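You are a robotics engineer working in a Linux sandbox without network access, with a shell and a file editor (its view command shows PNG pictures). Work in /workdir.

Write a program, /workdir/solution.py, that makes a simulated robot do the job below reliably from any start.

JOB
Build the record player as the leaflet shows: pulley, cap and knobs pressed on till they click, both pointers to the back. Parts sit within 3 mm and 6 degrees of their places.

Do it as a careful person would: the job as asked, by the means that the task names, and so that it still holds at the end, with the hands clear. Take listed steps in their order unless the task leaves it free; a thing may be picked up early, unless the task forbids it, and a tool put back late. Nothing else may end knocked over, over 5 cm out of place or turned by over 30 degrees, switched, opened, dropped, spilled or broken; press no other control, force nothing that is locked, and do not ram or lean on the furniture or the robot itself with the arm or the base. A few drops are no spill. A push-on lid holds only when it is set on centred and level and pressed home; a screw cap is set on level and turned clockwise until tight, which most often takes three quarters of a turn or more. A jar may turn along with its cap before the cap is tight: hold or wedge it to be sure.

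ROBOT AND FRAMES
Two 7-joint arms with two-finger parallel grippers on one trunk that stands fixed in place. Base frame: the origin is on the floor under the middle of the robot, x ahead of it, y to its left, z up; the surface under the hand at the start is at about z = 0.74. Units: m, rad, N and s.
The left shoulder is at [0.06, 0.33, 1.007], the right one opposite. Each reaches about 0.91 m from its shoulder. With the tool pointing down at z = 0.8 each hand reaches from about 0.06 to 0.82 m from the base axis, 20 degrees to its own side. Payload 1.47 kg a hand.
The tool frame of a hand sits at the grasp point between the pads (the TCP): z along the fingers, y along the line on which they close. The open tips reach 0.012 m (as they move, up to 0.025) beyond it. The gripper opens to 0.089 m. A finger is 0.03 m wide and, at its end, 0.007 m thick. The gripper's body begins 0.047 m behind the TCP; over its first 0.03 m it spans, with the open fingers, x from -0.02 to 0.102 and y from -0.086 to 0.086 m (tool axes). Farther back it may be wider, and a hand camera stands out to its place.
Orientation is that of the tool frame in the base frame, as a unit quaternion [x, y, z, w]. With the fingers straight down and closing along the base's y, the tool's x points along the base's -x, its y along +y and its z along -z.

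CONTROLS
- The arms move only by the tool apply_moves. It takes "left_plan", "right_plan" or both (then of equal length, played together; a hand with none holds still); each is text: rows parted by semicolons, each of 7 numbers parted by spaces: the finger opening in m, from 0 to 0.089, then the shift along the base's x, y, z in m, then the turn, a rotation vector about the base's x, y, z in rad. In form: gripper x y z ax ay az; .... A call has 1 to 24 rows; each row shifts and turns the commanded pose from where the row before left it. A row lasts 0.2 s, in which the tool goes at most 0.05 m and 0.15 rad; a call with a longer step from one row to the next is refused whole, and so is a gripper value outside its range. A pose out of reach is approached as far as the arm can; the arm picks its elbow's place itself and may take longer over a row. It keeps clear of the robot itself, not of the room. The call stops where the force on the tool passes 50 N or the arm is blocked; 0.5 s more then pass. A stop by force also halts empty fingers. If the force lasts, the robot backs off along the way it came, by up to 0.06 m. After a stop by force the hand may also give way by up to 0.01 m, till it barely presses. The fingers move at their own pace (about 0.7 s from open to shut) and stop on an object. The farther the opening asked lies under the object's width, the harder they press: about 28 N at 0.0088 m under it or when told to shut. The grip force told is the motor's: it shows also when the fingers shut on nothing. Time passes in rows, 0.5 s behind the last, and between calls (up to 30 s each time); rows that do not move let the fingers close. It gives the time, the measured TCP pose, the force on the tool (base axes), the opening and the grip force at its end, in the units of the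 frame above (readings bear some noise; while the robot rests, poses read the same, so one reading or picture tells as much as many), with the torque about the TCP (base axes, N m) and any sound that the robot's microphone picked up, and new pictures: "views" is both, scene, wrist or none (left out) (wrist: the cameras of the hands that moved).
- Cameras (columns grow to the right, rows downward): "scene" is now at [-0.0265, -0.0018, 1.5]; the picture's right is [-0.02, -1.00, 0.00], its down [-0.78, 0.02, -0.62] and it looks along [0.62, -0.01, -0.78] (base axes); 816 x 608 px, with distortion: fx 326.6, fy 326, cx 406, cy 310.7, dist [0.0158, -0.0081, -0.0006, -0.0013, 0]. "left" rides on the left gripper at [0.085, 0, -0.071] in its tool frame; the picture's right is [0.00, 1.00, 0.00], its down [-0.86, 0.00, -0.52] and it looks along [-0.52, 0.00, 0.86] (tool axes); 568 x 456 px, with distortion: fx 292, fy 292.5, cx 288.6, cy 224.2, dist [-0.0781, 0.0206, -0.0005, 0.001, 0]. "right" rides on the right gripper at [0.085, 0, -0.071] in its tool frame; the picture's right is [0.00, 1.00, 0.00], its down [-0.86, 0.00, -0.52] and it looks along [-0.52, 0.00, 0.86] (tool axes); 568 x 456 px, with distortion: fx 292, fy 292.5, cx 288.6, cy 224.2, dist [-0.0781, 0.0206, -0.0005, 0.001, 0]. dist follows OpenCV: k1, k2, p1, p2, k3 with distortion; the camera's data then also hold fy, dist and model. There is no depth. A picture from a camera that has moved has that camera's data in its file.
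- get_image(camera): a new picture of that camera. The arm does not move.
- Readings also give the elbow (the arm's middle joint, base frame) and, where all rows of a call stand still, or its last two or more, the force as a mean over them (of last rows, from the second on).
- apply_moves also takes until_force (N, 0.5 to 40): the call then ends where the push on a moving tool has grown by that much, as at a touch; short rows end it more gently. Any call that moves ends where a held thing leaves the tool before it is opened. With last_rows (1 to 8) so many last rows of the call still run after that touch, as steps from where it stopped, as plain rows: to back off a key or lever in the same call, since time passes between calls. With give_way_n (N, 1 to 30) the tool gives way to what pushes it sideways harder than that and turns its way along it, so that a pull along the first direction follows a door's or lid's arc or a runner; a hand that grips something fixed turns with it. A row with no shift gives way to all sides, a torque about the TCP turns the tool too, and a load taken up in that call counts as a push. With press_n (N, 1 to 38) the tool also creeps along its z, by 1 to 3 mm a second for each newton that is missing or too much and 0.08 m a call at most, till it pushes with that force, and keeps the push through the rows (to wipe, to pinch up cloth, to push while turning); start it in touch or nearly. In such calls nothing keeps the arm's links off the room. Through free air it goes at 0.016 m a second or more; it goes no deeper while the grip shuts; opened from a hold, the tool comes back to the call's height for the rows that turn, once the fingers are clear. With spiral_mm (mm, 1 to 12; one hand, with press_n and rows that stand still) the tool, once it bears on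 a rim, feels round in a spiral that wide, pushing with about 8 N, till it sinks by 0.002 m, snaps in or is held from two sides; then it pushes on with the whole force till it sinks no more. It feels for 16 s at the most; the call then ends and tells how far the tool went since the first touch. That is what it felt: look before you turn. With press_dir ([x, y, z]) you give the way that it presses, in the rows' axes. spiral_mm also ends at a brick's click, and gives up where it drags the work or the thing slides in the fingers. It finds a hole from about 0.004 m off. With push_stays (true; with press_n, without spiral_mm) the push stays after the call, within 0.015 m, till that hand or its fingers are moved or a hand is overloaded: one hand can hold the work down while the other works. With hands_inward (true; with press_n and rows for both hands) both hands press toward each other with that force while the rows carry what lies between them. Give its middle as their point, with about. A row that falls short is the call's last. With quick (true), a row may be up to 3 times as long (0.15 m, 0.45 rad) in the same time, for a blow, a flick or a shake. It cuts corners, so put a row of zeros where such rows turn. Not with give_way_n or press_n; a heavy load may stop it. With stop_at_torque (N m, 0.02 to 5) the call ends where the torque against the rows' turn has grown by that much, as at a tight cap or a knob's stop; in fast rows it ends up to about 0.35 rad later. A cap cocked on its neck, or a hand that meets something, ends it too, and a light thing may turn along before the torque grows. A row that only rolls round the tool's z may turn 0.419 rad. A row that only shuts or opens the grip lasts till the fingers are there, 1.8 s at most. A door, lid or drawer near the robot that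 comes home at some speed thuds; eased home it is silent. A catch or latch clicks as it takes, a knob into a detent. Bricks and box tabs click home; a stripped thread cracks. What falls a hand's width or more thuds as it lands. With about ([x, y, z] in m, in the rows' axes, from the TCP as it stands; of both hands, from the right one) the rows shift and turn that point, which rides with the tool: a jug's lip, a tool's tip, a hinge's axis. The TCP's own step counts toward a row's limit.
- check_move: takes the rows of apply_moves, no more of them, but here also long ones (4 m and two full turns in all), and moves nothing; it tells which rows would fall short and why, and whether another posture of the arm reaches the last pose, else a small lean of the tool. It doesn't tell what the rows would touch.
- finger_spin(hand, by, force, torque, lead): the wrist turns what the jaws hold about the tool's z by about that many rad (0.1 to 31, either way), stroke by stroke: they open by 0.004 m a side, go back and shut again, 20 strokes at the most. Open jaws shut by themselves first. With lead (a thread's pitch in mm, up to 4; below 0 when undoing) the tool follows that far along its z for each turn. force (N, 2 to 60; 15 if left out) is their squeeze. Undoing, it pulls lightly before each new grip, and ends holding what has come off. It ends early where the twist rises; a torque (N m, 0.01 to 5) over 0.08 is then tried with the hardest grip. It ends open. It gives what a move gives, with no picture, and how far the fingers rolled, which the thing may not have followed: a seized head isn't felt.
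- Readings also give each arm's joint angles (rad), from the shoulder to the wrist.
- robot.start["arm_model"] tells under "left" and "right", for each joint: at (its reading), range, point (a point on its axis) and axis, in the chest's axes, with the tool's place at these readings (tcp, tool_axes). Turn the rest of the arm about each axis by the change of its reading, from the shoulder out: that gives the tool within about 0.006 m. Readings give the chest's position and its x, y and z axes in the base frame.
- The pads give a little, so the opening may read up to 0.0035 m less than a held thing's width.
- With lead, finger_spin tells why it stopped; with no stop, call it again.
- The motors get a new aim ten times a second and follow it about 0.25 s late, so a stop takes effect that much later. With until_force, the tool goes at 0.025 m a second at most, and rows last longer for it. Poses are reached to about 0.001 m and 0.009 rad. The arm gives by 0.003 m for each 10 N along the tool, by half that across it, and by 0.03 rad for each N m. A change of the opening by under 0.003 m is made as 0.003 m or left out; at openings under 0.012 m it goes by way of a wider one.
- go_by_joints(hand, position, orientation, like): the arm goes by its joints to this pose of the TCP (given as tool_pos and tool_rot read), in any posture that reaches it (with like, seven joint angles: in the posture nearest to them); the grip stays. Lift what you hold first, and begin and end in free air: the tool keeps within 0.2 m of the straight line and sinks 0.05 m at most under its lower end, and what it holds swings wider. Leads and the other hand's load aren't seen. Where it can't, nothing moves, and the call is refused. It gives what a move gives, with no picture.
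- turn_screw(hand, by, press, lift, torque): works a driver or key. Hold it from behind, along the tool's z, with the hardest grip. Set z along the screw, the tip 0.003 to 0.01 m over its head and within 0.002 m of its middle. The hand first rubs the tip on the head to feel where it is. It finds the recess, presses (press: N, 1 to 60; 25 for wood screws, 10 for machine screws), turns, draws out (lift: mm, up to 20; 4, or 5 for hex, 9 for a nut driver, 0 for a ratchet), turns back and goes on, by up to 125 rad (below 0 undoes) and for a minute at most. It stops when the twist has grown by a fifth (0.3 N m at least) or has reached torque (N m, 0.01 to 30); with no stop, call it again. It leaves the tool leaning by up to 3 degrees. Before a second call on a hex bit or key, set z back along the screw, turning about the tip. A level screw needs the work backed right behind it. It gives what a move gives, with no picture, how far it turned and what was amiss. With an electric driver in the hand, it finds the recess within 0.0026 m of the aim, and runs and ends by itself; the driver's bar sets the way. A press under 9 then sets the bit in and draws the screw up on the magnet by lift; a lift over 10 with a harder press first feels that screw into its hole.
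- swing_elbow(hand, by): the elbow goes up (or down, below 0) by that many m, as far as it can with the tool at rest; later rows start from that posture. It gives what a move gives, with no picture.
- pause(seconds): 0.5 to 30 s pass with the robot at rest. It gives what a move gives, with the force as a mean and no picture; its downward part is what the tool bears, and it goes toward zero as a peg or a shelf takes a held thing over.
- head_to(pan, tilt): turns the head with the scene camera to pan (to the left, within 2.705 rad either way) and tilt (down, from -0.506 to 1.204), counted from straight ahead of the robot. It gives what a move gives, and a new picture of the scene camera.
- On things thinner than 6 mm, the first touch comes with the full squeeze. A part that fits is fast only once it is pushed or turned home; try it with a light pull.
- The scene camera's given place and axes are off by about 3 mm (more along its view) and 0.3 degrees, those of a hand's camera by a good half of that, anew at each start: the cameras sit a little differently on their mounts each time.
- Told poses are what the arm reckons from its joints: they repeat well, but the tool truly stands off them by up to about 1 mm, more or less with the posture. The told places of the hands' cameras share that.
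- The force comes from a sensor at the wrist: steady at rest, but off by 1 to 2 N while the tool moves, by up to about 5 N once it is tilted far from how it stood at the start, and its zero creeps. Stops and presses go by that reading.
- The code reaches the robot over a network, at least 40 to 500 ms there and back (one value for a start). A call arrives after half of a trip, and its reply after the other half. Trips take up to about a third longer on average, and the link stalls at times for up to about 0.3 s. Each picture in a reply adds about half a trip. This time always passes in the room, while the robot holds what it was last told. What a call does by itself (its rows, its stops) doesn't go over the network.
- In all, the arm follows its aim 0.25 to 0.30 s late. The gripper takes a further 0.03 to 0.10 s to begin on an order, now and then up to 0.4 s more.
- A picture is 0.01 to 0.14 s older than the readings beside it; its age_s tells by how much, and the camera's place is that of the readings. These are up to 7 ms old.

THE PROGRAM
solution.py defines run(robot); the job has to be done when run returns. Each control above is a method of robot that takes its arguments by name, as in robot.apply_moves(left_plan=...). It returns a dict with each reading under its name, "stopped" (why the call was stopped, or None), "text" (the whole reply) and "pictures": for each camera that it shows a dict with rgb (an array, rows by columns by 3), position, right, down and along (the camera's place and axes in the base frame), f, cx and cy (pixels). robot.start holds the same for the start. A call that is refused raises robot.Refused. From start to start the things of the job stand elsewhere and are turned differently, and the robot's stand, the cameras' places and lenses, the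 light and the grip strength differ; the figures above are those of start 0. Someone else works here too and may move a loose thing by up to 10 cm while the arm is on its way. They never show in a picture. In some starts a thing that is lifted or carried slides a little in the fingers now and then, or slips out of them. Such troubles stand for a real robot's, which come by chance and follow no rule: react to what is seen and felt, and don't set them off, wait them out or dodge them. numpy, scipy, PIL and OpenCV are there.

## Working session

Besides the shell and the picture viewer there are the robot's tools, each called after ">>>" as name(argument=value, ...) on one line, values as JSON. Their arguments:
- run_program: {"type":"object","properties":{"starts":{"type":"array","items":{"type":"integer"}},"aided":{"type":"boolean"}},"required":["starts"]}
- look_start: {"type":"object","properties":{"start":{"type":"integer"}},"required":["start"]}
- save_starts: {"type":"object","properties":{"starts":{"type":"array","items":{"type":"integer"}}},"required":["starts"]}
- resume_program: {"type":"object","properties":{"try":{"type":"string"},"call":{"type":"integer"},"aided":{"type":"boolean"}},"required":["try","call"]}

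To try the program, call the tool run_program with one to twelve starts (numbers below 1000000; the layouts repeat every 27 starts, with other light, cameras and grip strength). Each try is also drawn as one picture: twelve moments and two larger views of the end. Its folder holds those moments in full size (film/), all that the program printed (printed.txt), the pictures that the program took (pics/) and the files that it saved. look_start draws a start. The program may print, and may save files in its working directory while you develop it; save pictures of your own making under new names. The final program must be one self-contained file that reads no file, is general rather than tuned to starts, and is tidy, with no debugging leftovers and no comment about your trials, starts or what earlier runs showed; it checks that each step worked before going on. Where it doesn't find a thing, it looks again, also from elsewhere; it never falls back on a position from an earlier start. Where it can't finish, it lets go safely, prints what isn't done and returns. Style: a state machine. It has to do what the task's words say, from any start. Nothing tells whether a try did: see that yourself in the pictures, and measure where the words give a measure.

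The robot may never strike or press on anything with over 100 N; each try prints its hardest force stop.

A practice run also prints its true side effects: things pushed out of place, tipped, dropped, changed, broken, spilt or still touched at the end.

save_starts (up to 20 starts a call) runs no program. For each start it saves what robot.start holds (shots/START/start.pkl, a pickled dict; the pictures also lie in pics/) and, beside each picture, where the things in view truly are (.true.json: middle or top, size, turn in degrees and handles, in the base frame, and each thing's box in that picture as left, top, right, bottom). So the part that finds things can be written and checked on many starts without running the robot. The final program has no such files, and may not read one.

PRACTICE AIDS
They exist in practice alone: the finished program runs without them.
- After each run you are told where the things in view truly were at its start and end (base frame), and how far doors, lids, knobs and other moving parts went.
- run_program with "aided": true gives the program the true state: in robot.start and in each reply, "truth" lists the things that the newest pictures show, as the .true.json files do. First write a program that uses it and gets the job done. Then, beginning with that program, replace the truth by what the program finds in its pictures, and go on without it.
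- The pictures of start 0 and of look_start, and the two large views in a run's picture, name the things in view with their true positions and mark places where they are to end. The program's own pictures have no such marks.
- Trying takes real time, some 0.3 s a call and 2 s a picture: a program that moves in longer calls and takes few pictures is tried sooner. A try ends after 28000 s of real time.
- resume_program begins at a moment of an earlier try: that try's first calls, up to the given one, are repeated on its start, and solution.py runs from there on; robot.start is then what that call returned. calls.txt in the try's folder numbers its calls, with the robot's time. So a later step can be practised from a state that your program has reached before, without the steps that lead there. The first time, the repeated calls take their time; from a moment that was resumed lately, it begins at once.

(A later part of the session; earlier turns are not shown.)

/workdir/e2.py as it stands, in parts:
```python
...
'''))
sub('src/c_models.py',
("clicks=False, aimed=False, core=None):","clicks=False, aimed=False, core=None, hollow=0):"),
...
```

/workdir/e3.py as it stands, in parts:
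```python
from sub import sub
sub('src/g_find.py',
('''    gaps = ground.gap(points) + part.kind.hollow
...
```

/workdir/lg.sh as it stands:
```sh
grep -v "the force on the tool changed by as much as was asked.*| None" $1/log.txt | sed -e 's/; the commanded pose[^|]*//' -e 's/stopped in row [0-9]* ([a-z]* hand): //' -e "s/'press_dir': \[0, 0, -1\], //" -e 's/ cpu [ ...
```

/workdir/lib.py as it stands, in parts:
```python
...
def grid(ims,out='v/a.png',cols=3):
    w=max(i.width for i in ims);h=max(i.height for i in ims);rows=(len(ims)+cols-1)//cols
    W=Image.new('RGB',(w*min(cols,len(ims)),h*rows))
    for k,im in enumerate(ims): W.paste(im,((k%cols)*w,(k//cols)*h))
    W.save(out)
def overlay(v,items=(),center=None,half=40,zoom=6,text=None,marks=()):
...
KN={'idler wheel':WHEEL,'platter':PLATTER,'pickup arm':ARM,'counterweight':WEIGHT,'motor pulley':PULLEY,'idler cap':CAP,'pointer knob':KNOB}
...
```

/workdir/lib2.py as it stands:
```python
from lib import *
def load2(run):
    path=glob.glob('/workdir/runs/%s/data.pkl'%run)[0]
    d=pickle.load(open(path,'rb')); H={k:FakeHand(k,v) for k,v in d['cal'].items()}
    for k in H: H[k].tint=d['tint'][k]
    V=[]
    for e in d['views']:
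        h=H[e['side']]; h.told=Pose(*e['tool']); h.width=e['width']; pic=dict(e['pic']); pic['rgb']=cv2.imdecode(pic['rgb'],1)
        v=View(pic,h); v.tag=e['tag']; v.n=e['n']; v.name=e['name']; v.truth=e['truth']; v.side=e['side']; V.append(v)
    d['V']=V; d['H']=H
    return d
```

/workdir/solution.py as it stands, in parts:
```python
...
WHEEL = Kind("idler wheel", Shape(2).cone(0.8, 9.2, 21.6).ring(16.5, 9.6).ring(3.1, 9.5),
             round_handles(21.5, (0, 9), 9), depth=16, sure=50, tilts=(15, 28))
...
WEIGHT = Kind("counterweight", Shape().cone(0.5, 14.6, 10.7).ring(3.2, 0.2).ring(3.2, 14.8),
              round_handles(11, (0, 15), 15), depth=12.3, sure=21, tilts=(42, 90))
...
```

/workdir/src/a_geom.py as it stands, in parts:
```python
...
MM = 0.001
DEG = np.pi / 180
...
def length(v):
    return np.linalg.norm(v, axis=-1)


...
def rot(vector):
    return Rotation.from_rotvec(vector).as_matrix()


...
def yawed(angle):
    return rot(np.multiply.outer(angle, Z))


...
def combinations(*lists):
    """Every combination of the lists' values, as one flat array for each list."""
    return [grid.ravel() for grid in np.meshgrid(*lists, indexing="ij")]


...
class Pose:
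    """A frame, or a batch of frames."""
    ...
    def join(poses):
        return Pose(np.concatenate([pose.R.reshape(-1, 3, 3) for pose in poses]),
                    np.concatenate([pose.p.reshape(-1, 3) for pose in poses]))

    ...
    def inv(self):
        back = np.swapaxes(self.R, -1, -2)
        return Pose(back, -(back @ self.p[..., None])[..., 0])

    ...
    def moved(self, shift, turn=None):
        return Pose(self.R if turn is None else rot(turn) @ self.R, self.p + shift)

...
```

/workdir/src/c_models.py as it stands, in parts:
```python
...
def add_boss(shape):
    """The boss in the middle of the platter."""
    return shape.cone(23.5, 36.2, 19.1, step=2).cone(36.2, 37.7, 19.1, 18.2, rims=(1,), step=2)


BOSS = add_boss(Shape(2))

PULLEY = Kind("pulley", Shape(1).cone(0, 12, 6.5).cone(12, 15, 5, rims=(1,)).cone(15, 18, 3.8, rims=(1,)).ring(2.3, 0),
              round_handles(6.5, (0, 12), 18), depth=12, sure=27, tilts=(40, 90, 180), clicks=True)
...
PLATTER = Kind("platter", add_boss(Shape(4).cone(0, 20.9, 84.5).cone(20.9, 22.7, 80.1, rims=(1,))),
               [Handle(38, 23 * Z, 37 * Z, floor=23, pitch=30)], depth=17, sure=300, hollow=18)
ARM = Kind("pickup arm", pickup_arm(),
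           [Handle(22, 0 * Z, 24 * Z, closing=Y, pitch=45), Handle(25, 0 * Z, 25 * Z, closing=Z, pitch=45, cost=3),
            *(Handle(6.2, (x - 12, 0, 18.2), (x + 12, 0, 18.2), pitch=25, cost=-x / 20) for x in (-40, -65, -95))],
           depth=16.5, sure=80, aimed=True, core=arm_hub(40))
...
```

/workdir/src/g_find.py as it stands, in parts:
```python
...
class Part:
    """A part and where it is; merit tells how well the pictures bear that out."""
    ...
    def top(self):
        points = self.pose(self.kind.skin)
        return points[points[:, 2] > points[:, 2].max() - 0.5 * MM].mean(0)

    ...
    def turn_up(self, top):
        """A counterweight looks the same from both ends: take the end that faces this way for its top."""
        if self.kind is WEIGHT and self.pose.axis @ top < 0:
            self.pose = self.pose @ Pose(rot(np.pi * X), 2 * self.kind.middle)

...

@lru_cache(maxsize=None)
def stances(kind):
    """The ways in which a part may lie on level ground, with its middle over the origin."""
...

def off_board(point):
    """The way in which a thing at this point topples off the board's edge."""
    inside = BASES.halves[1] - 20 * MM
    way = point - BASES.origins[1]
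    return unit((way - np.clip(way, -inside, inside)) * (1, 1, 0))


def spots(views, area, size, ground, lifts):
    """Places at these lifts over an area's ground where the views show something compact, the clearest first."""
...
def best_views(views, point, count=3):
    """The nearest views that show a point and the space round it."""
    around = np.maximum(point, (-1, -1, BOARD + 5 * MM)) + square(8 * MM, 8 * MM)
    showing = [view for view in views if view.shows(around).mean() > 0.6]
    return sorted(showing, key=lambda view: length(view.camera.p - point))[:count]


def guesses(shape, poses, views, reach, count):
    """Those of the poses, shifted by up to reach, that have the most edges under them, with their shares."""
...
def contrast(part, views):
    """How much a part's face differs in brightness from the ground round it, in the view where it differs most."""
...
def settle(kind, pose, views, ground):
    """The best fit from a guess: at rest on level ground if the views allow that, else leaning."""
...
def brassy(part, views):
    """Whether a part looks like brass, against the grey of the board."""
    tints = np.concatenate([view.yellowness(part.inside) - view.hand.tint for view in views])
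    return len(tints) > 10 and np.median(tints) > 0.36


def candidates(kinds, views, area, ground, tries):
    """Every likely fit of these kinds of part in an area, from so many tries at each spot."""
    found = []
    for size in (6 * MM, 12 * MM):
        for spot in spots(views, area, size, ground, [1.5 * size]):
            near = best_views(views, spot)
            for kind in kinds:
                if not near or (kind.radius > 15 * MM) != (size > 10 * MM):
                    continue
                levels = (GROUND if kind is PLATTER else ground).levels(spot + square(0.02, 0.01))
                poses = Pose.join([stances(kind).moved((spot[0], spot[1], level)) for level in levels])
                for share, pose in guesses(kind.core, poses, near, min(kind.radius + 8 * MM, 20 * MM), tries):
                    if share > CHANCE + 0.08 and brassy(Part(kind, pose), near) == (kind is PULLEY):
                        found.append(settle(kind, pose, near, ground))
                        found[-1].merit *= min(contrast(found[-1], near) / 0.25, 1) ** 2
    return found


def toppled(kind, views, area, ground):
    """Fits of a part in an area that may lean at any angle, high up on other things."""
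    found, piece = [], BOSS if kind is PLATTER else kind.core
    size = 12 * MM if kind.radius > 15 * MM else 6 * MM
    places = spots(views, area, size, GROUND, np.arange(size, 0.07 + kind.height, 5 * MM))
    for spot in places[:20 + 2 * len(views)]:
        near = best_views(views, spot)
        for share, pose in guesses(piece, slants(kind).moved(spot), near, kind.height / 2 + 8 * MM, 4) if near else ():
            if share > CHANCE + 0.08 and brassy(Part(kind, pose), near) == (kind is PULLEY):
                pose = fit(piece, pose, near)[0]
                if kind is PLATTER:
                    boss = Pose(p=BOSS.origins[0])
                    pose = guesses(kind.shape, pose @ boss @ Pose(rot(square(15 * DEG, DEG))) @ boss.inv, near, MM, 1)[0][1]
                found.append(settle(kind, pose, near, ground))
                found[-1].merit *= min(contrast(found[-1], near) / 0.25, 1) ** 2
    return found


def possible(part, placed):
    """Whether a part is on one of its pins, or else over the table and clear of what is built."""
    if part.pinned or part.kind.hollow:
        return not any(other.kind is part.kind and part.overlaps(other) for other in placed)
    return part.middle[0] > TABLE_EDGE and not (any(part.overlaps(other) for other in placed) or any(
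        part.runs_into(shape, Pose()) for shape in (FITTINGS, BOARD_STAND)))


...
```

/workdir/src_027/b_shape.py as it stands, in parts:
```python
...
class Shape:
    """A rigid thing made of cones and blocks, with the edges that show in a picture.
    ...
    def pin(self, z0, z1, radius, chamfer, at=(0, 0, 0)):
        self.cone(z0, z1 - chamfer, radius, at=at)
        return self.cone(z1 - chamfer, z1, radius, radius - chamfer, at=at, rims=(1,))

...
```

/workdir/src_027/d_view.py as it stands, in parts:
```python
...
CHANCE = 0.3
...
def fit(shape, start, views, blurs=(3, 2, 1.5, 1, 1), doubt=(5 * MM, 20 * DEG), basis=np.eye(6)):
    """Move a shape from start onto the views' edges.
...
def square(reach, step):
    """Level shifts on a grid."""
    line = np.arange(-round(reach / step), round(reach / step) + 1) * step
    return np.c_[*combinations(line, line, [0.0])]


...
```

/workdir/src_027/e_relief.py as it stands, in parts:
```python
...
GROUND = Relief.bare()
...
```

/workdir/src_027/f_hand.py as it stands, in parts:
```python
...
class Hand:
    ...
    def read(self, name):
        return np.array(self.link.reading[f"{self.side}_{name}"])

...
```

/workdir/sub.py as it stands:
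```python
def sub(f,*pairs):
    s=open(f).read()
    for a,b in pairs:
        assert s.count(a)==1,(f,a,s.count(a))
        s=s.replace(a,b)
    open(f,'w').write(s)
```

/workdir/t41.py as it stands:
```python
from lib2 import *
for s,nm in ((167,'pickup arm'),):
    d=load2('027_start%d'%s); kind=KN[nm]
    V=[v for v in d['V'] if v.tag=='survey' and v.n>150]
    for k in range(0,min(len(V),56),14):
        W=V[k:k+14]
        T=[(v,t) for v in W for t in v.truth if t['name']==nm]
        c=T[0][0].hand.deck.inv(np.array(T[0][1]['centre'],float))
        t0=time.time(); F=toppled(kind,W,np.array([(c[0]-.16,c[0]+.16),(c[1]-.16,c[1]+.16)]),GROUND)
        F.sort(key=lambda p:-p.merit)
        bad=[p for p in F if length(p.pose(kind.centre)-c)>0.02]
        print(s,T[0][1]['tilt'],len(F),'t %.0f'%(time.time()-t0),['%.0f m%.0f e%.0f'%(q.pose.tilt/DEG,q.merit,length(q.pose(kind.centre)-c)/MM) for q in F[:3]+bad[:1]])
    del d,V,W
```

```bash
cd /workdir && kill -- -$(cat /tmp/bash_jobs.1000/23091834f2a7/pid); cat > e5.py <<'EOF'
import re
from sub import sub
s=open('src/g_find.py').read()
a=s.index('@lru_cache(maxsize=None)\ndef slants'); b=s.index('def off_board')
s=s[:a]+s[b:]
a=s.index('def toppled'); b=s.index('def possible')
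s=s[:a]+'''def toppled(kind, views, area, ground):
    """Fits of a part in an area that may lean at any angle, high up on other things.

    Of the two large parts a compact piece is sought first, and the whole is then swung round that.
    """
    spin, flip = combinations(np.arange(0, 360, 6) * DEG, (0, np.pi))
    piece, slants, swings = {
        PLATTER: (BOSS, 50, rot(square(15 * DEG, DEG))),
        ARM: (HUB, 100, yawed(spin) @ rot(np.outer(flip, X)))}.get(kind, (kind.shape, 200, np.eye(3)[None]))
    # A spiral over the sphere, from upright to upside down in 200 turns.
    turns = yawed(2.4 * np.arange(slants)) @ rot(np.outer(np.arccos(1 - np.arange(slants) / 100), Y))
    middle, size = Pose(p=piece.origins[0]), 12 * MM if kind.radius > 15 * MM else 6 * MM
    poses = Pose.join([Pose(turns, lift * Z) @ middle.inv for lift in np.arange(-3, 4) * 0.4 * size])
    found = []
    for spot in spots(views, area, size, GROUND, np.arange(size, 0.07 + kind.height, 5 * MM))[:20 + 2 * len(views)]:
        near = best_views(views, spot)
        for share, pose in guesses(piece, poses.moved(spot), near, kind.height / 2 + 8 * MM, 4) if near else ():
            if share > CHANCE + 0.08:
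                swung = fit(piece, pose, near)[0] @ middle @ Pose(swings) @ middle.inv
                found += examine(kind, guesses(kind.core, swung, near, MM, 1), near, ground)
    return found


'''+s[b:]
open('src/g_find.py','w').write(s)
sub('src/g_find.py',
('''def candidates(kinds''','''def examine(kind, guessed, views, ground):
    """The fits from those guesses that have enough edges under them and the right colour."""
    parts = [settle(kind, pose, views, ground) for share, pose in guessed
             if share > CHANCE + 0.08 and brassy(Part(kind, pose), views) == (kind is PULLEY)]
    for part in parts:
        part.merit *= min(contrast(part, views) / 0.25, 1) ** 2
    return parts


def candidates(kinds'''),
('''                for share, pose in guesses(kind.core, poses, near, min(kind.radius + 8 * MM, 20 * MM), tries):
                    if share > CHANCE + 0.08 and brassy(Part(kind, pose), near) == (kind is PULLEY):
                        found.append(settle(kind, pose, near, ground))
                        found[-1].merit *= min(contrast(found[-1], near) / 0.25, 1) ** 2
''','''                guessed = guesses(kind.core, poses, near, min(kind.radius + 8 * MM, 20 * MM), tries)
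                found += examine(kind, guessed, near, ground)
'''))
sub('src/c_models.py',("BOSS = add_boss(Shape(2))","BOSS, HUB = add_boss(Shape(2)), Shape().pin(0, 25, 11, 1)"))
EOF
python3 e5.py && sed -i "s/for s,nm in ((167,'pickup arm'),):/for s,nm in ((167,'pickup arm'),(163,'idler wheel'),(164,'platter'),(166,'platter'),(167,'platter')):/; s/v.tag=='survey' and v.n>150/v.tag=='survey' and v.n>170/" t41.py && timeout 550 python3 t41.py
```

```text
167 33 107 t 20 ['32 m183 e1', '32 m183 e1', '32 m182 e1', '55 m9 e164']
167 33 105 t 15 ['154 m8 e13', '11 m2 e25', '67 m-0 e208', '11 m2 e25']
167 33 81 t 17 ['32 m150 e1', '32 m148 e1', '32 m148 e1', '48 m1 e125']
167 33 140 t 13 ['32 m123 e1', '32 m104 e2', '32 m101 e2', '94 m0 e68']
163 52 111 t 18 ['51 m119 e1', '117 m14 e6', '73 m8 e154', '73 m8 e154']
163 52 112 t 17 ['51 m169 e0', '51 m166 e1', '51 m166 e1', '63 m8 e120']
163 52 112 t 17 ['53 m151 e1', '53 m151 e1', '125 m100 e1', '70 m40 e133']
163 52 100 t 13 ['90 m50 e63', '91 m43 e66', '91 m42 e66', '90 m50 e63']
164 16 4 t 10 ['16 m462 e1', '17 m456 e1', '16 m424 e0']
164 16 18 t 10 ['15 m274 e2', '15 m265 e2', '15 m262 e2', '61 m-0 e194']
164 16 6 t 10 ['25 m-0 e229', '49 m-21 e117', '48 m-32 e117', '25 m-0 e229']
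164 16 28 t 11 ['16 m406 e1', '16 m367 e2', '18 m14 e7', '65 m4 e200']
166 36 25 t 13 ['35 m556 e1', '35 m555 e1', '35 m552 e1', '76 m-0 e92']
166 36 27 t 11 ['34 m166 e3', '34 m133 e4', '37 m115 e8', '36 m29 e31']
166 36 20 t 9 ['35 m400 e1', '35 m385 e1', '35 m384 e2', '57 m-0 e123']
166 36 27 t 11 ['35 m530 e1', '35 m529 e1', '36 m454 e1', '28 m58 e63']
167 23 25 t 15 ['22 m706 e1', '22 m705 e1', '22 m704 e1', '5 m-0 e128']
167 23 28 t 11 ['22 m626 e1', '22 m514 e1', '22 m402 e2', '24 m64 e20']
167 23 35 t 14 ['23 m499 e1', '23 m497 e1', '23 m496 e1', '40 m-0 e116']
167 23 40 t 10 ['22 m595 e1', '22 m595 e1', '22 m592 e1', '24 m15 e21']
```

```bash
cd /workdir && cat > e6.py <<'EOF'
from sub import sub
sub('src/g_find.py',
('''        """A counterweight looks the same from both ends: take the end that faces this way for its top."""
        if self.kind is WEIGHT and''','''        """Counterweight and wheel look the same from both ends: take the end that faces this way for the top."""
        if self.kind in (WEIGHT, WHEEL) and'''))
EOF
python3 e6.py && cat src/*.py dev_log.py > solution.py && python3 -c "import solution"
```

```text
(no output)
```

>>> run_program(starts=[168,169,170,171,172,173], aided=true)

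```text
start 168: the program ran to its end; ended at 609 s after 355 calls; force stops 0; side effects: none; picture: runs/028_start168/film.png
truly, at the start (base frame, m): idler wheel middle [0.485, -0.023, 0.755], turned -126.0 degrees; platter middle [0.717, 0.451, 0.77], turned 66.0 degrees; pickup arm middle [0.516, 0.045, 0.761], turned -173.0 degrees; counterweight middle [0.634, -0.182, 0.758], turned -11.0 degrees; motor pulley middle [0.565, -0.197, 0.757], turned -139.0 degrees; idler cap middle [0.525, 0.215, 0.756], turned 80.0 degrees; pointer knob middle [0.458, 0.256, 0.749], turned 163.0 degrees; pointer knob middle [0.499, 0.425, 0.76], turned -38.0 degrees; record player plinth middle [0.677, 0.125, 0.804], turned -90.0 degrees; grey job board middle [0.647, 0.125, 0.759], turned -90.0 degrees
truly, at the end (base frame, m): platter middle [0.682, 0.16, 0.838], turned 44.0 degrees; pickup arm middle [0.683, 0.02, 0.847], turned -90.0 degrees; counterweight middle [0.634, -0.182, 0.758], turned -11.0 degrees; pointer knob middle [0.458, 0.256, 0.749], turned 163.0 degrees; pointer knob middle [0.499, 0.425, 0.76], turned -38.0 degrees
idler wheel: carrying failed: DEV DROP
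platter: carrying failed: DEV DROP
pickup arm: carrying failed: DEV DROP
Not done: counterweight, speed knob, volume knob

start 169: the program ran to its end; ended at 693 s after 387 calls; force stops 0; side effects: none; picture: runs/028_start169/film.png
truly, at the start (base frame, m): idler wheel middle [0.455, -0.198, 0.755], turned 8.0 degrees; platter middle [0.461, 0.476, 0.77], turned 124.0 degrees; pickup arm middle [0.338, -0.204, 0.761], turned -139.0 degrees; counterweight middle [0.518, -0.141, 0.758], turned -88.0 degrees; motor pulley middle [0.293, 0.124, 0.757], turned 117.0 degrees; idler cap middle [0.519, -0.075, 0.756], turned 122.0 degrees; pointer knob middle [0.24, 0.061, 0.76], turned 31.0 degrees; pointer knob middle [0.235, 0.204, 0.76], turned 35.0 degrees; record player plinth middle [0.427, 0.125, 0.804], turned -90.0 degrees; grey job board middle [0.397, 0.125, 0.759], turned -90.0 degrees; record player leaflet middle [0.752, 0.106, 0.873], turned -86.0 degrees
truly, at the end (base frame, m): platter middle [0.432, 0.16, 0.838], turned -18.0 degrees; pickup arm middle [0.433, 0.02, 0.847], turned -90.0 degrees; counterweight middle [0.518, -0.141, 0.758], turned -88.0 degrees; pointer knob middle [0.24, 0.061, 0.76], turned 31.0 degrees; pointer knob middle [0.235, 0.204, 0.76], turned 35.0 degrees; valve carton middle [0.462, -0.808, 0.752], turned -10.0 degrees; brown mailer left inner wall middle [0.347, -0.907, 0.741], turned to -0.0 degrees (shut 90.0, open 0.0)
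truly, parts that move: brown mailer left inner wall turns from 90 (shut) to 0 (open) degrees: -0 at the start, -0 to -0 on the way, -0 at the end
idler wheel: carrying failed: DEV DROP
platter: carrying failed: DEV DROP
pickup arm: carrying failed: DEV DROP
Not done: counterweight, speed knob, volume knob

start 170: the program ran to its end; ended at 593 s after 387 calls; force stops 0; side effects: none; picture: runs/028_start170/film.png
truly, at the start (base frame, m): idler wheel middle [0.432, -0.043, 0.755], turned -20.0 degrees; platter middle [0.612, 0.488, 0.77], turned 146.0 degrees; pickup arm middle [0.661, -0.234, 0.754], turned 127.0 degrees; counterweight middle [0.615, -0.06, 0.758], turned 18.0 degrees; motor pulley middle [0.539, -0.073, 0.757], turned 21.0 degrees; idler cap middle [0.751, -0.01, 0.756], turned 8.0 degrees; pointer knob middle [0.443, 0.462, 0.76], turned 138.0 degrees; pointer knob middle [0.455, 0.252, 0.76], turned -159.0 degrees; record player plinth middle [0.627, 0.175, 0.804], turned -90.0 degrees; grey job board middle [0.597, 0.175, 0.759], turned -90.0 degrees
truly, at the end (base frame, m): platter middle [0.632, 0.211, 0.838], turned 109.0 degrees; pickup arm middle [0.633, 0.071, 0.847], turned -90.0 degrees; counterweight middle [0.615, -0.06, 0.758], turned 18.0 degrees; pointer knob middle [0.443, 0.462, 0.76], turned 138.0 degrees; pointer knob middle [0.455, 0.252, 0.76], turned -159.0 degrees; brown mailer left inner wall middle [0.547, -0.856, 0.741], turned to -0.0 degrees (shut 90.0, open 0.0); valve carton middle [0.662, -0.758, 0.752], turned -10.0 degrees; brown mailer left wall top middle [0.547, -0.888, 0.741], turned to -0.0 degrees (shut 90.0, open 0.0)
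truly, parts that move: brown mailer left inner wall turns from 90 (shut) to 0 (open) degrees: -0 at the start, -0 to -0 on the way, -0 at the end; brown mailer left wall top turns from 90 (shut) to 0 (open) degrees: -0 at the start, -0 to -0 on the way, -0 at the end
idler wheel: carrying failed: DEV DROP
platter: carrying failed: DEV DROP
pickup arm: carrying failed: DEV DROP
Not done: counterweight, speed knob, volume knob

start 171: the program ran to its end; ended at 864 s after 476 calls; force stops 0; side effects: none; picture: runs/028_start171/film.png
truly, at the start (base frame, m): idler wheel middle [0.805, -0.417, 0.744], turned -163.0 degrees; platter middle [0.739, 0.336, 0.77], turned -9.0 degrees; pickup arm middle [0.563, -0.299, 0.761], turned 122.0 degrees; counterweight middle [0.52, -0.206, 0.758], turned -74.0 degrees; motor pulley middle [0.486, -0.147, 0.757], turned -124.0 degrees; idler cap middle [0.512, -0.246, 0.756], turned -4.0 degrees; pointer knob middle [0.467, 0.269, 0.751], turned 90.0 degrees; pointer knob middle [0.503, -0.016, 0.76], turned -152.0 degrees; record player plinth middle [0.677, 0.025, 0.804], turned -90.0 degrees; grey job board middle [0.647, 0.025, 0.759], turned -90.0 degrees
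truly, at the end (base frame, m): platter middle [0.682, 0.06, 0.838], turned -38.0 degrees; pickup arm middle [0.683, -0.08, 0.847], turned -90.0 degrees; counterweight middle [0.52, -0.206, 0.758], turned -74.0 degrees; pointer knob middle [0.467, 0.269, 0.751], turned 90.0 degrees; pointer knob middle [0.503, -0.016, 0.76], turned -152.0 degrees
pulley: the pulley is no longer where it was
idler wheel: carrying failed: DEV DROP
platter: carrying failed: stopped in row 3 (left hand): the held thing left the tool; the commanded pose is now the measured one
platter: carrying failed: DEV DROP
pickup arm: carrying failed: DEV DROP
Not done: counterweight, speed knob, volume knob

start 172: the program ran to its end; ended at 568 s after 363 calls; force stops 0; side effects: none; picture: runs/028_start172/film.png
truly, at the start (base frame, m): idler wheel middle [0.423, 0.099, 0.754], turned 32.0 degrees; platter middle [0.719, 0.468, 0.77], turned 92.0 degrees; pickup arm middle [0.626, -0.292, 0.75], turned 82.0 degrees; counterweight middle [0.443, -0.096, 0.758], turned -21.0 degrees; motor pulley middle [0.488, -0.021, 0.757], turned -110.0 degrees; idler cap middle [0.69, -0.095, 0.756], turned -45.0 degrees; pointer knob middle [0.455, 0.49, 0.76], turned 81.0 degrees; pointer knob middle [0.485, 0.081, 0.76], turned 113.0 degrees; record player plinth middle [0.627, 0.125, 0.804], turned -90.0 degrees; grey job board middle [0.597, 0.125, 0.759], turned -90.0 degrees
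truly, at the end (base frame, m): platter middle [0.632, 0.16, 0.838], turned -26.0 degrees; pickup arm middle [0.633, 0.021, 0.847], turned -90.0 degrees; counterweight middle [0.443, -0.096, 0.758], turned -21.0 degrees; pointer knob middle [0.455, 0.49, 0.76], turned 81.0 degrees; pointer knob middle [0.485, 0.081, 0.76], turned 113.0 degrees; valve carton middle [0.662, -0.808, 0.752], turned -10.0 degrees
idler wheel: carrying failed: DEV DROP
platter: carrying failed: DEV DROP
Not done: counterweight, speed knob, volume knob

start 173: the program ran to its end; ended at 1206 s after 654 calls; force stops 0; side effects: none; picture: runs/028_start173/film.png
truly, at the start (base frame, m): idler wheel middle [0.679, -0.325, 0.744], turned 5.0 degrees; platter middle [0.781, 0.434, 0.77], turned 143.0 degrees; pickup arm middle [0.751, -0.221, 0.757], turned 0.0 degrees; counterweight middle [0.585, -0.103, 0.758], turned -173.0 degrees; motor pulley middle [0.505, -0.054, 0.746], turned -106.0 degrees; idler cap middle [0.536, 0.195, 0.756], turned -143.0 degrees; pointer knob middle [0.513, 0.425, 0.749], turned -48.0 degrees; pointer knob middle [0.601, 0.454, 0.76], turned 140.0 degrees
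truly, at the end (base frame, m): platter middle [0.732, 0.16, 0.838], turned 93.0 degrees; pickup arm middle [0.733, 0.021, 0.847], turned -91.0 degrees; counterweight middle [0.585, -0.103, 0.758], turned -173.0 degrees; pointer knob middle [0.513, 0.425, 0.749], turned -48.0 degrees; pointer knob middle [0.601, 0.454, 0.76], turned 140.0 degrees
deck: the right camera does not make out its fittings
idler wheel: carrying failed: DEV DROP
platter: carrying failed: DEV DROP
pickup arm: carrying failed: DEV DROP
Not done: counterweight, speed knob, volume knob
```

```bash
cd /workdir && for s in 168 169 170 171 172 173; do echo "== $s"; bash lg.sh runs/028_start$s 190 | grep -v "check:" | grep -A4 "dev drop\|held thing" | grep -v "TROUBLE\|^--" | cut -c1-175; done; bash lg.sh runs/028_start173 190 | head -8
```

```text
== 168
      #155 dev drop at (-24.3,84.1,40.7)
#155 t287 RECOVER idler wheel -> LOCATE  cpu 18
#169 t307 LOCATE idler wheel -> PLAN at (-58.3,37.4,0.0) tilt 0.0 yaw 19.8 merit 171 share 0.81 true-off (0.2,-0.7,-0.2) tilt 2 yaw -120.0 cpu 5
#175 t331 PLAN idler wheel -> PICK left SEAT w43 take (-17.1,-0.0,0.0) put (-7.1,-0.0,0.0) at (-24.0,84.7,6.0) lean 0 cost 2.4 grasp (0.0,0.0,-2.2)
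      #249 dev drop at (30.9,253.0,10.7)
#249 t440 RECOVER platter -> LOCATE 
#262 t455 LOCATE platter -> PLAN at (37.7,301.4,-60.0) tilt 0.0 yaw 65.3 merit 702 share 0.69 true-off (0.4,-0.7,-0.1) tilt 0 yaw 65.0
#269 t471 PLAN platter -> PICK left SEAT w38 take (6.0,0.0,-0.0) put (-14.0,-0.0,-0.0) at (5.0,35.0,8.0) lean 0 cost 1.2 grasp (-0.0,-0.0,6.8)
      #312 dev drop at (-40.2,260.5,-24.3)
#312 t539 RECOVER pickup arm -> LOCATE  cpu 8
#325 t554 LOCATE pickup arm -> PLAN at (-40.9,259.6,-60.1) tilt 3.5 yaw 17.0 merit 129 share 0.53 true-off (0.4,-0.8,1.0) tilt 3 yaw -73.0
#331 t568 PLAN pickup arm -> PICK left SEAT w22 take (17.0,15.0,0.6) put (0.0,11.6,-0.0) at (66.0,-100.0,24.0) lean 0 cost 7.6 grasp (-0.7,-0.0,-5.1)
== 169
      #182 dev drop at (-10.3,-24.6,55.8)
#182 t345 RECOVER idler wheel -> LOCATE  cpu 12
#195 t362 LOCATE idler wheel -> PLAN at (-4.2,-75.4,0.0) tilt 0.0 yaw 97.6 merit 208 share 0.91 true-off (0.4,0.9,-0.9) tilt 0 yaw 29.0
#201 t383 PLAN idler wheel -> PICK right SEAT w43 take (42.9,0.0,-0.0) put (52.9,-0.0,-0.0) at (-24.0,84.7,6.0) lean 0 cost 2.5 grasp (0.0,0.0,-2.2)
      #282 dev drop at (10.7,89.2,37.4)
#282 t512 RECOVER platter -> LOCATE  cpu 19
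#295 t530 LOCATE platter -> PLAN at (16.9,151.1,-10.2) tilt 36.1 yaw 92.7 merit 700 share 0.74 true-off (-0.1,1.3,0.0) tilt 36 yaw 92.0
#301 t555 PLAN platter -> PICK left SEAT w38 take (89.9,-35.0,-0.0) put (-20.1,1.1,-0.0) at (5.0,35.0,8.0) lean 0 cost 2.8 grasp (-0.5,-0.0,7.2)
      #341 dev drop at (-5.4,-270.5,7.1)
#341 t621 RECOVER pickup arm -> LOCATE  cpu 7
#354 t637 LOCATE pickup arm -> PLAN at (-18.5,-311.2,-60.1) tilt 2.9 yaw -37.4 merit 183 share 0.56 true-off (2.1,0.0,0.5) tilt 3 yaw -127.0
#360 t650 PLAN pickup arm -> PICK left SEAT w22 take (-37.4,0.0,1.4) put (0.0,-2.5,-0.0) at (66.0,-100.0,24.0) lean 0 cost 2.2 grasp (-2.0,-0.0,-3.5)
== 170
      #150 dev drop at (-90.7,-34.4,24.1)
#150 t241 RECOVER idler wheel -> LOCATE  cpu 16
#163 t255 LOCATE idler wheel -> PLAN at (-145.6,-73.3,-60.0) tilt 0.0 yaw -118.1 merit 156 share 0.76 true-off (-0.5,-0.1,-1.0) tilt 180 yaw -175.0 cpu 5
#169 t276 PLAN idler wheel -> PICK left SEAT w43 take (14.1,0.0,0.0) put (-5.9,-0.0,0.0) at (-24.0,84.7,6.0) lean 0 cost 3.8 grasp (10.0,0.0,-2.2)
      #235 dev drop at (-7.5,212.0,34.7)
#235 t364 RECOVER platter -> LOCATE  cpu 6
#248 t377 LOCATE platter -> PLAN at (-9.6,259.1,-60.0) tilt 0.0 yaw -57.2 merit 702 share 0.69 true-off (0.4,-0.5,0.2) tilt 0 yaw 138.0
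#254 t388 PLAN platter -> PICK left SEAT w38 take (13.2,0.0,0.0) put (-16.8,0.0,0.0) at (5.0,35.0,8.0) lean 0 cost 0.4 grasp (-0.0,-0.0,6.8)
      #296 dev drop at (61.8,-120.6,54.6)
#296 t444 RECOVER pickup arm -> LOCATE  cpu 11
#311 t470 LOCATE pickup arm -> PLAN at (22.9,-207.0,-48.8) tilt 90.7 yaw -11.2 merit 148 share 0.51 true-off (-0.4,-0.6,-0.7) tilt 90 yaw 169.0
#317 t486 PLAN pickup arm -> PICK left stage w6 take (-11.1,0.0,5.0) put (-31.1,0.0,5.7) at (3.5,249.3,-49.0) lean 90 cost 50.1 grasp (40.0,5.7,-4.3)
== 171
      #233 dev drop at (6.9,-23.0,44.5)
#233 t447 RECOVER idler wheel -> LOCATE  cpu 8
#247 t470 LOCATE idler wheel -> PLAN at (19.7,-67.0,-0.0) tilt 0.0 yaw -171.7 merit 202 share 0.89 true-off (0.4,-0.2,-1.0) tilt 0 yaw -125.0 cpu 5
#254 t490 PLAN idler wheel -> PICK right SEAT w43 take (10.9,20.0,0.0) put (40.9,20.0,0.0) at (-24.0,84.7,6.0) lean 0 cost 10.6 grasp (-12.3,-0.0,-1.4)
      #330 {} | the held thing left the tool| None
#330 t606 RECOVER platter -> LOCATE 
#344 t627 LOCATE platter -> PLAN at (63.1,310.6,-60.0) tilt 0.0 yaw 42.8 merit 788 share 0.73 true-off (0.4,-0.1,0.2) tilt 0 yaw -10.0
#351 t643 PLAN platter -> PICK left SEAT w38 take (0.8,5.0,-0.0) put (-19.2,5.0,-0.0) at (5.0,35.0,8.0) lean 0 cost 2.2 grasp (-0.7,-0.0,8.0)
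#353 t643 PICK platter -> CARRY width 37.2 hover share 0.79 shift (-0.7,-0.1,0.1)
      #363 dev drop at (51.5,261.4,8.7)
#363 t661 RECOVER platter -> LOCATE  cpu 5
#377 t684 LOCATE platter -> PLAN at (63.5,310.6,-60.0) tilt 0.0 yaw 36.5 merit 778 share 0.73 true-off (0.0,-0.0,0.2) tilt 0 yaw -10.0
#384 t700 PLAN platter -> PICK left SEAT w38 take (4.2,5.0,-0.0) put (-25.8,5.0,-0.0) at (5.0,35.0,8.0) lean 0 cost 2.3 grasp (-0.7,-0.0,8.0)
      #430 dev drop at (-28.4,-215.1,23.5)
#430 t776 RECOVER pickup arm -> LOCATE  cpu 17
#443 t793 LOCATE pickup arm -> PLAN at (-50.1,-235.8,-51.1) tilt 18.9 yaw -75.8 merit 213 share 0.62 true-off (0.6,-0.3,-0.1) tilt 19 yaw -166.0
#449 t816 PLAN pickup arm -> PICK right SEAT w22 take (-75.9,0.0,0.3) put (-0.0,18.9,-0.0) at (66.0,-100.0,24.0) lean 0 cost 2.4 grasp (-5.8,-0.0,-7.2) cpu 7
== 172
      #184 dev drop at (-70.8,54.1,30.9)
#184 t294 RECOVER idler wheel -> LOCATE  cpu 14
#197 t309 LOCATE idler wheel -> PLAN at (-155.5,24.2,-60.0) tilt 0.0 yaw -168.7 merit 173 share 0.83 true-off (-0.4,-0.3,-1.3) tilt 180 yaw 158.0 cpu 5
#203 t328 PLAN idler wheel -> PICK left SEAT w43 take (-7.3,-0.0,0.0) put (-17.3,-0.0,0.0) at (-24.0,84.7,6.0) lean 0 cost 2.6 grasp (-0.0,-0.0,-2.2)
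      #282 dev drop at (12.5,62.9,37.9)
#282 t437 RECOVER platter -> LOCATE  cpu 22
#299 t459 LOCATE platter -> PLAN at (42.0,149.5,-16.6) tilt 30.5 yaw 92.3 merit 650 share 0.73 true-off (-0.5,-0.4,-0.9) tilt 30 yaw 73.0
#305 t486 PLAN platter -> PICK left SEAT w38 take (78.7,-30.0,-0.0) put (-21.3,0.5,-0.0) at (5.0,35.0,8.0) lean 0 cost 2.6 grasp (-0.0,-0.0,7.3)
== 173
      #197 dev drop at (-24.0,85.8,42.3)
#197 t369 RECOVER idler wheel -> LOCATE  cpu 23
#213 t396 LOCATE idler wheel -> SURVEY 
#213 t396 SURVEY idler wheel -> LOCATE pla:564(54.4,308.4) pic:251(20.5,-286.6) idl:192(-48.4,63.2) kno:86(-125.4,328.8) cou:68(-140.8,-228.8) kno:62(-213.5,299.2) cap:41(-190
      #345 dev drop at (20.3,122.7,37.2)
#345 t640 RECOVER platter -> LOCATE  cpu 16
#359 t664 LOCATE platter -> SURVEY 
#359 t664 SURVEY platter -> LOCATE pic:218(20.0,-286.6) kno:89(-125.6,329.3) cou:77(-141.0,-228.7) kno:63(-213.5,300.3) cpu 27
      #584 dev drop at (57.8,-142.4,52.6)
#584 t1079 RECOVER pickup arm -> LOCATE  cpu 7
#598 t1102 LOCATE pickup arm -> PLAN at (58.6,-169.5,-59.7) tilt 2.6 yaw 33.2 merit 240 share 0.64 true-off (-0.2,1.0,0.3) tilt 3 yaw -57.0
#605 t1120 PLAN pickup arm -> PICK right stage w6 take (33.2,15.0,-0.0) put (73.2,12.5,-0.5) at (-88.0,-200.0,-60.0) lean 0 cost 19.5 grasp (63.8,-0.0,13.9)
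#0 t0 CALIBRATE deck TROUBLE the right camera does not make out its fittings
#40 t83 RECOVER deck -> CALIBRATE 
#41 t85 CALIBRATE deck -> SURVEY  cpu 5
#84 t169 SURVEY pulley -> LOCATE pla:868(54.1,309.1) pic:243(19.9,-286.8) idl:204(-46.5,-450.2) cou:81(-141.0,-228.0) kno:81(-125.7,329.2) kno:54(-213.4,300.3) cap:50(-190.8,69.9) pul:39(-22
#116 t208 LOCATE pulley -> PLAN at (-219.8,-169.8,-64.5) tilt 90.0 yaw 74.0 merit 38 share 0.43 true-off (-0.1,-0.6,-0.4) tilt 90 yaw -106.0
#122 t245 PLAN pulley -> PICK left stage w13 take (-106.2,0.0,0.0) put (53.8,74.0,0.0) at (-89.5,58.0,1.8) lean 16 cost 19.3 grasp (-9.0,-0.0,-4.8)
#124 t245 PICK pulley -> CARRY width 13.2 hover share 0.51 shift (0.3,-0.2,0.0)
#132 t262 CARRY pulley -> STAGE width 13.2 true-off (-0.8,0.1,-0.2) tilt 16 yaw -126.0
```

```bash
cd /workdir && bash lg.sh runs/028_start173 230 | grep -v "check:" | sed -n '/#197 dev drop/,$p' | cut -c1-230 | grep -v "^#[0-9]* t[0-9]* \(PICK\|CARRY\|SEAT\|PRESS\) cap"; cat > t44.py <<'EOF'
from lib2 import *
ims=[]
for s in (169,170,172):
    d=load2('028_start%d'%s)
    V=[v for v in d['V'] if v.tag=='locate' and v.name=='idler wheel'][-2:]
    for v in V:
        t=[t for t in v.truth if t['name']=='idler wheel'][0]; c=v.hand.deck.inv(np.array(t['centre'],float))
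        ims.append(overlay(v,center=c,half=65,zoom=2.6,text='%d tilt %s'%(s,t['tilt'])))
d=load2('028_start173')
for v in [v for v in d['V'] if v.tag=='recover'][:6]: ims.append(overlay(v,zoom=0.6,text='n%d'%v.n))
grid(ims,cols=3)
EOF
python3 t44.py
```

```text
      #197 dev drop at (-24.0,85.8,42.3)
#194 t359 CARRY idler wheel TROUBLE carrying failed: DEV DROP
#197 t369 RECOVER idler wheel -> LOCATE  cpu 23
#213 t396 LOCATE idler wheel -> SURVEY 
#213 t396 SURVEY idler wheel -> LOCATE pla:564(54.4,308.4) pic:251(20.5,-286.6) idl:192(-48.4,63.2) kno:86(-125.4,328.8) cou:68(-140.8,-228.8) kno:62(-213.5,299.2) cap:41(-190.7,69.3) cpu 31
#263 t489 LOCATE idler wheel -> PLAN at (-48.8,63.5,0.0) tilt 0.0 yaw -122.5 merit 187 share 0.86 true-off (-0.2,0.0,1.2) tilt 0 yaw -51.0
#271 t531 PLAN idler wheel -> PICK left SEAT w43 take (2.2,0.0,-0.0) put (-7.8,0.0,-0.0) at (-24.0,84.7,6.0) lean 0 cost 2.9 grasp (0.0,0.0,-2.2)
#273 t531 PICK idler wheel -> CARRY width 43.5 hover share 0.84 shift (-0.4,-0.5,0.3)
#281 t546 CARRY idler wheel -> SEAT width 43.5 true-off (-0.3,-0.2,0.8) tilt 3 yaw -61.0
#284 t549 SEAT idler wheel -> CHECK end (-0.2,-0.1,-1.2)
#287 t555 CHECK idler wheel -> LOCATE at (-23.3,84.8,6.6) tilt 0.6 yaw -0.0 merit 196 share 0.89 true-off (-0.5,-0.3,-1.4) tilt 0 yaw -61.0
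#293 t561 LOCATE cap -> PLAN at (-191.0,69.9,-60.0) tilt 0.0 yaw 5.2 merit 46 share 0.66 true-off (0.1,-0.1,0.4) tilt 0 yaw -143.0
#299 t568 PLAN cap -> PICK left SEAT w14 take (-16.0,0.0,-0.0) put (-6.0,0.0,-0.0) at (-24.0,84.7,15.2) lean 0 cost 5.2 grasp (0.0,0.0,-2.9)
#315 t592 CHECK cap -> PRESS at (-23.4,84.5,17.4) tilt 1.7 yaw -0.0 merit 41 share 0.62 true-off (-0.6,0.1,-1.0) tilt 0 yaw -133.0
      #326 {'press_n': 26, 'press_dir': [0, 0, -1]} | None | snap
#327 t609 CHECK cap -> LOCATE at (-24.0,84.7,15.2) tilt 0.0 yaw 0.0 merit 22 share 0.00 true-off (0.1,-0.2,1.2) tilt 0 yaw -133.0
#327 t609 LOCATE platter -> PLAN at (54.3,308.8,-60.0) tilt 0.0 yaw 116.2 merit 769 share 0.74 true-off (0.1,-0.4,0.3) tilt 0 yaw 143.0
#333 t618 PLAN platter -> PICK left SEAT w38 take (8.0,15.0,-0.0) put (-12.0,15.0,-0.0) at (5.0,35.0,8.0) lean 0 cost 3.7 grasp (-2.8,-0.0,10.3)
#335 t618 PICK platter -> CARRY width 38.1 hover share 0.79 shift (-0.2,0.0,0.0)
      #345 dev drop at (20.3,122.7,37.2)
#343 t635 CARRY platter TROUBLE carrying failed: DEV DROP
#345 t640 RECOVER platter -> LOCATE  cpu 16
#359 t664 LOCATE platter -> SURVEY 
#359 t664 SURVEY platter -> LOCATE pic:218(20.0,-286.6) kno:89(-125.6,329.3) cou:77(-141.0,-228.7) kno:63(-213.5,300.3) cpu 27
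#403 t735 LOCATE platter -> SURVEY 
#403 t735 SURVEY platter -> LOCATE pic:210(19.7,-286.5) kno:92(-125.7,329.4) cou:71(-141.7,-228.5) kno:50(-214.3,300.7) cpu 27
#447 t812 LOCATE platter -> SURVEY 
#447 t812 SURVEY platter -> LOCATE pic:240(19.4,-286.4) kno:79(-125.7,329.7) cou:64(-141.3,-227.9) kno:34(-213.6,300.6) cpu 28
#491 t890 LOCATE platter -> SURVEY 
#491 t890 SURVEY platter -> LOCATE pla:393(31.9,183.6) pic:209(19.9,-286.9) kno:89(-125.8,328.7) kno:70(-213.9,299.8) cou:66(-141.4,-228.4) cou:15(-231.4,-163.6) cpu 28
#535 t968 LOCATE platter -> PLAN at (32.0,174.5,-20.2) tilt 28.0 yaw 105.4 merit 637 share 0.70 true-off (0.3,0.1,-0.3) tilt 28 yaw 136.0
#541 t1004 PLAN platter -> PICK left SEAT w38 take (33.4,0.0,-24.0) put (-9.8,14.9,0.0) at (5.0,35.0,8.0) lean 0 cost 5.0 grasp (-6.9,0.0,9.2)
#543 t1004 PICK platter -> CARRY width 37.3 hover share 0.81 shift (-0.2,-0.2,0.1)
#551 t1020 CARRY platter -> SEAT width 37.3 true-off (0.9,0.9,-0.6) tilt 0 yaw 93.0
#554 t1025 SEAT platter -> CHECK end (-0.2,-0.5,0.1)
#557 t1031 CHECK platter -> LOCATE at (5.0,34.6,8.3) tilt 0.1 yaw -0.0 merit 813 share 0.81 true-off (-0.0,-0.1,0.0) tilt 0 yaw 93.0
#563 t1037 LOCATE pickup arm -> PLAN at (20.6,-285.4,-58.4) tilt 7.2 yaw 90.2 merit 227 share 0.61 true-off (0.1,1.1,-0.1) tilt 7 yaw 0.0
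#571 t1054 PLAN pickup arm -> PICK right SEAT w22 take (90.1,45.0,-0.4) put (0.0,37.8,-0.0) at (66.0,-100.0,24.0) lean 0 cost 11.0 grasp (-2.0,0.0,-3.7)
#573 t1054 PICK pickup arm -> CARRY width 21.9 hover share 0.74 shift (-0.5,0.4,-0.0)
      #584 dev drop at (57.8,-142.4,52.6)
#582 t1074 CARRY pickup arm TROUBLE carrying failed: DEV DROP
#584 t1079 RECOVER pickup arm -> LOCATE  cpu 7
#598 t1102 LOCATE pickup arm -> PLAN at (58.6,-169.5,-59.7) tilt 2.6 yaw 33.2 merit 240 share 0.64 true-off (-0.2,1.0,0.3) tilt 3 yaw -57.0
#605 t1120 PLAN pickup arm -> PICK right stage w6 take (33.2,15.0,-0.0) put (73.2,12.5,-0.5) at (-88.0,-200.0,-60.0) lean 0 cost 19.5 grasp (63.8,-0.0,13.9)
#607 t1120 PICK pickup arm -> CARRY width 6.7 hover share 0.65 shift (-0.1,0.2,-0.0)
#615 t1139 CARRY pickup arm -> STAGE width 6.7 true-off (0.4,-0.1,0.5) tilt 2 yaw -18.0
#618 t1144 STAGE pickup arm -> LOCATE end (0.2,0.4,-0.4)
#621 t1150 LOCATE pickup arm -> PLAN at (-87.3,-200.2,-59.7) tilt 2.4 yaw 72.8 merit 264 share 0.67 true-off (-0.4,1.2,0.1) tilt 3 yaw -17.0
#627 t1156 PLAN pickup arm -> PICK right SEAT w22 take (72.8,40.0,-0.1) put (0.0,37.6,-0.0) at (66.0,-100.0,24.0) lean 0 cost 6.3 grasp (-2.7,0.0,-3.1)
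#629 t1156 PICK pickup arm -> CARRY width 21.9 hover share 0.63 shift (-0.2,0.6,-0.0)
#637 t1175 CARRY pickup arm -> SEAT width 21.9 true-off (-0.3,0.1,1.6) tilt 1 yaw -91.0
#640 t1181 SEAT pickup arm -> CHECK end (0.4,0.4,-0.7)
#646 t1193 CHECK pickup arm -> END at (66.5,-99.4,25.0) tilt 0.5 yaw -0.7 merit 276 share 0.67 true-off (-0.7,-0.0,-0.7) tilt 0 yaw -91.0
END t1206 calls 654
```

View /workdir/v/a.png

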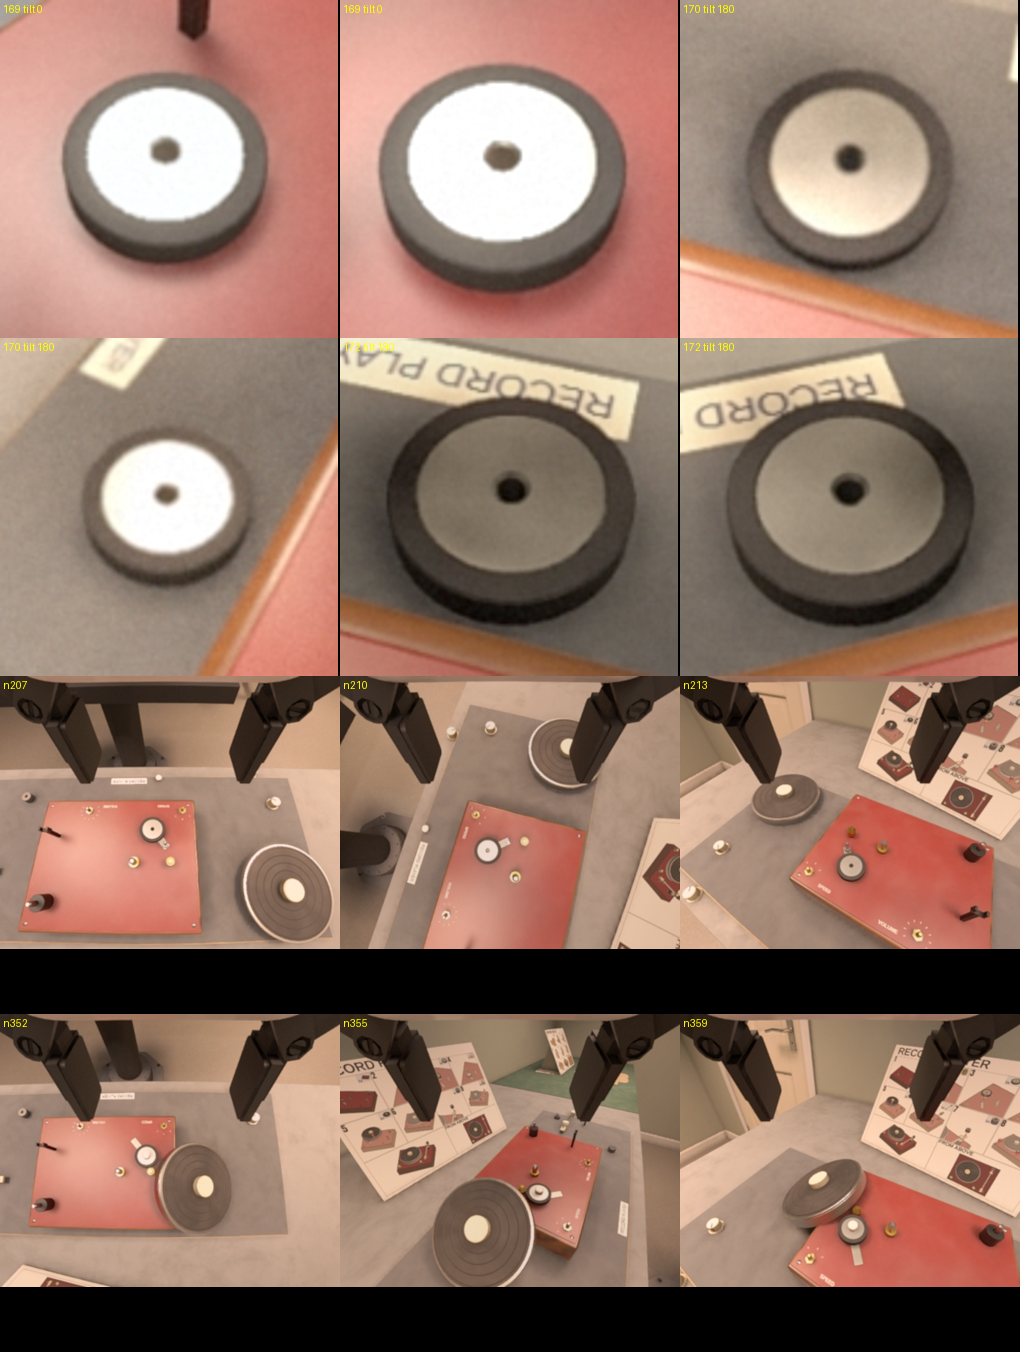

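```bash
cd /workdir && cat > t45.py <<'EOF'
from lib2 import *
d=load2('028_start173')
R=[v for v in d['V'] if v.tag=='recover']
for W,nm,pl in ((R[:3],'idler wheel',(-24,86,42)),(R[3:6],'platter',(20,123,37))):
    kind=KN[nm]; T=[(v,t) for v in W for t in v.truth if t['name']==nm]
    c=T[0][0].hand.deck.inv(np.array(T[0][1]['centre'],float)); print(nm,(c/MM).round(),[(v.side,round(length(v.camera.p-c),2)) for v in W])
    area=np.array(pl)[:2,None]*MM+(-.16,.16)
    S=spots(W,area,12*MM,GROUND,[18*MM]); o=np.argsort(length((S-c)[:,:2])); print(' level spots',len(S),o[:3],((S[o[:3]]-c)/MM).round().tolist())
    S=spots(W,area,12*MM,GROUND,np.arange(12*MM,0.07+kind.height,5*MM)); o=np.argsort(length(S-c)); print(' 3d spots',len(S),o[:4],((S[o[:4]]-c)/MM).round().tolist())
    for F in (candidates([kind],W,area,GROUND,4),toppled(kind,W,area,GROUND)):
        F.sort(key=lambda p:-p.merit); print('  ',['%.0f m%.0f e%.0f'%(q.pose.tilt/DEG,q.merit,length(q.pose(kind.centre)-c)/MM) for q in F[:4]])
    print('  ',[ (round(contrast(Part(kind,Pose(p=c-kind.centre)),[v]),2), brassy(Part(kind,Pose(p=c-kind.centre)),[v])) for v in W],[h.tint for h in d['H'].values()])
EOF
python3 t45.py
```

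```text
idler wheel [-49.  64.   6.] [('left', np.float64(0.3)), ('left', np.float64(0.29)), ('left', np.float64(0.27))]
 level spots 13 [0 4 1] [[21.0, 18.0, 12.0], [51.0, 27.0, 12.0], [54.0, -27.0, 12.0]]
 3d spots 37 [0 3 7 5] [[21.0, 18.0, 6.0], [54.0, -27.0, 6.0], [54.0, 27.0, 6.0], [-39.0, 54.0, 6.0]]
   ['0 m181 e1', '0 m181 e1', '0 m180 e1', '0 m180 e1']
   ['0 m181 e1', '154 m0 e1', '155 m0 e1', '136 m0 e13']
   [(np.float64(0.48), np.False_), (np.float64(0.55), np.False_), (np.float64(0.35), np.False_)] [np.float64(0.17246926035094298), np.float64(0.0)]
platter [ 32. 183.  -4.] [('left', np.float64(0.34)), ('left', np.float64(0.3)), ('left', np.float64(0.35))]
 level spots 17 [10 13 14] [[14.0, 8.0, -38.0], [23.0, -28.0, -38.0], [50.0, 29.0, -38.0]]
 3d spots 57 [33 32 34 48] [[-10.0, 11.0, 6.0], [2.0, -1.0, 16.0], [8.0, 14.0, -9.0], [26.0, -25.0, -44.0]]
   []
   ['15 m-0 e117', '14 m-0 e118', '15 m-0 e118', '20 m-0 e109']
   [(np.float64(0.39), np.False_), (np.float64(0.25), np.False_), (np.float64(0.31), np.False_)] [np.float64(0.17246926035094298), np.float64(0.0)]
```

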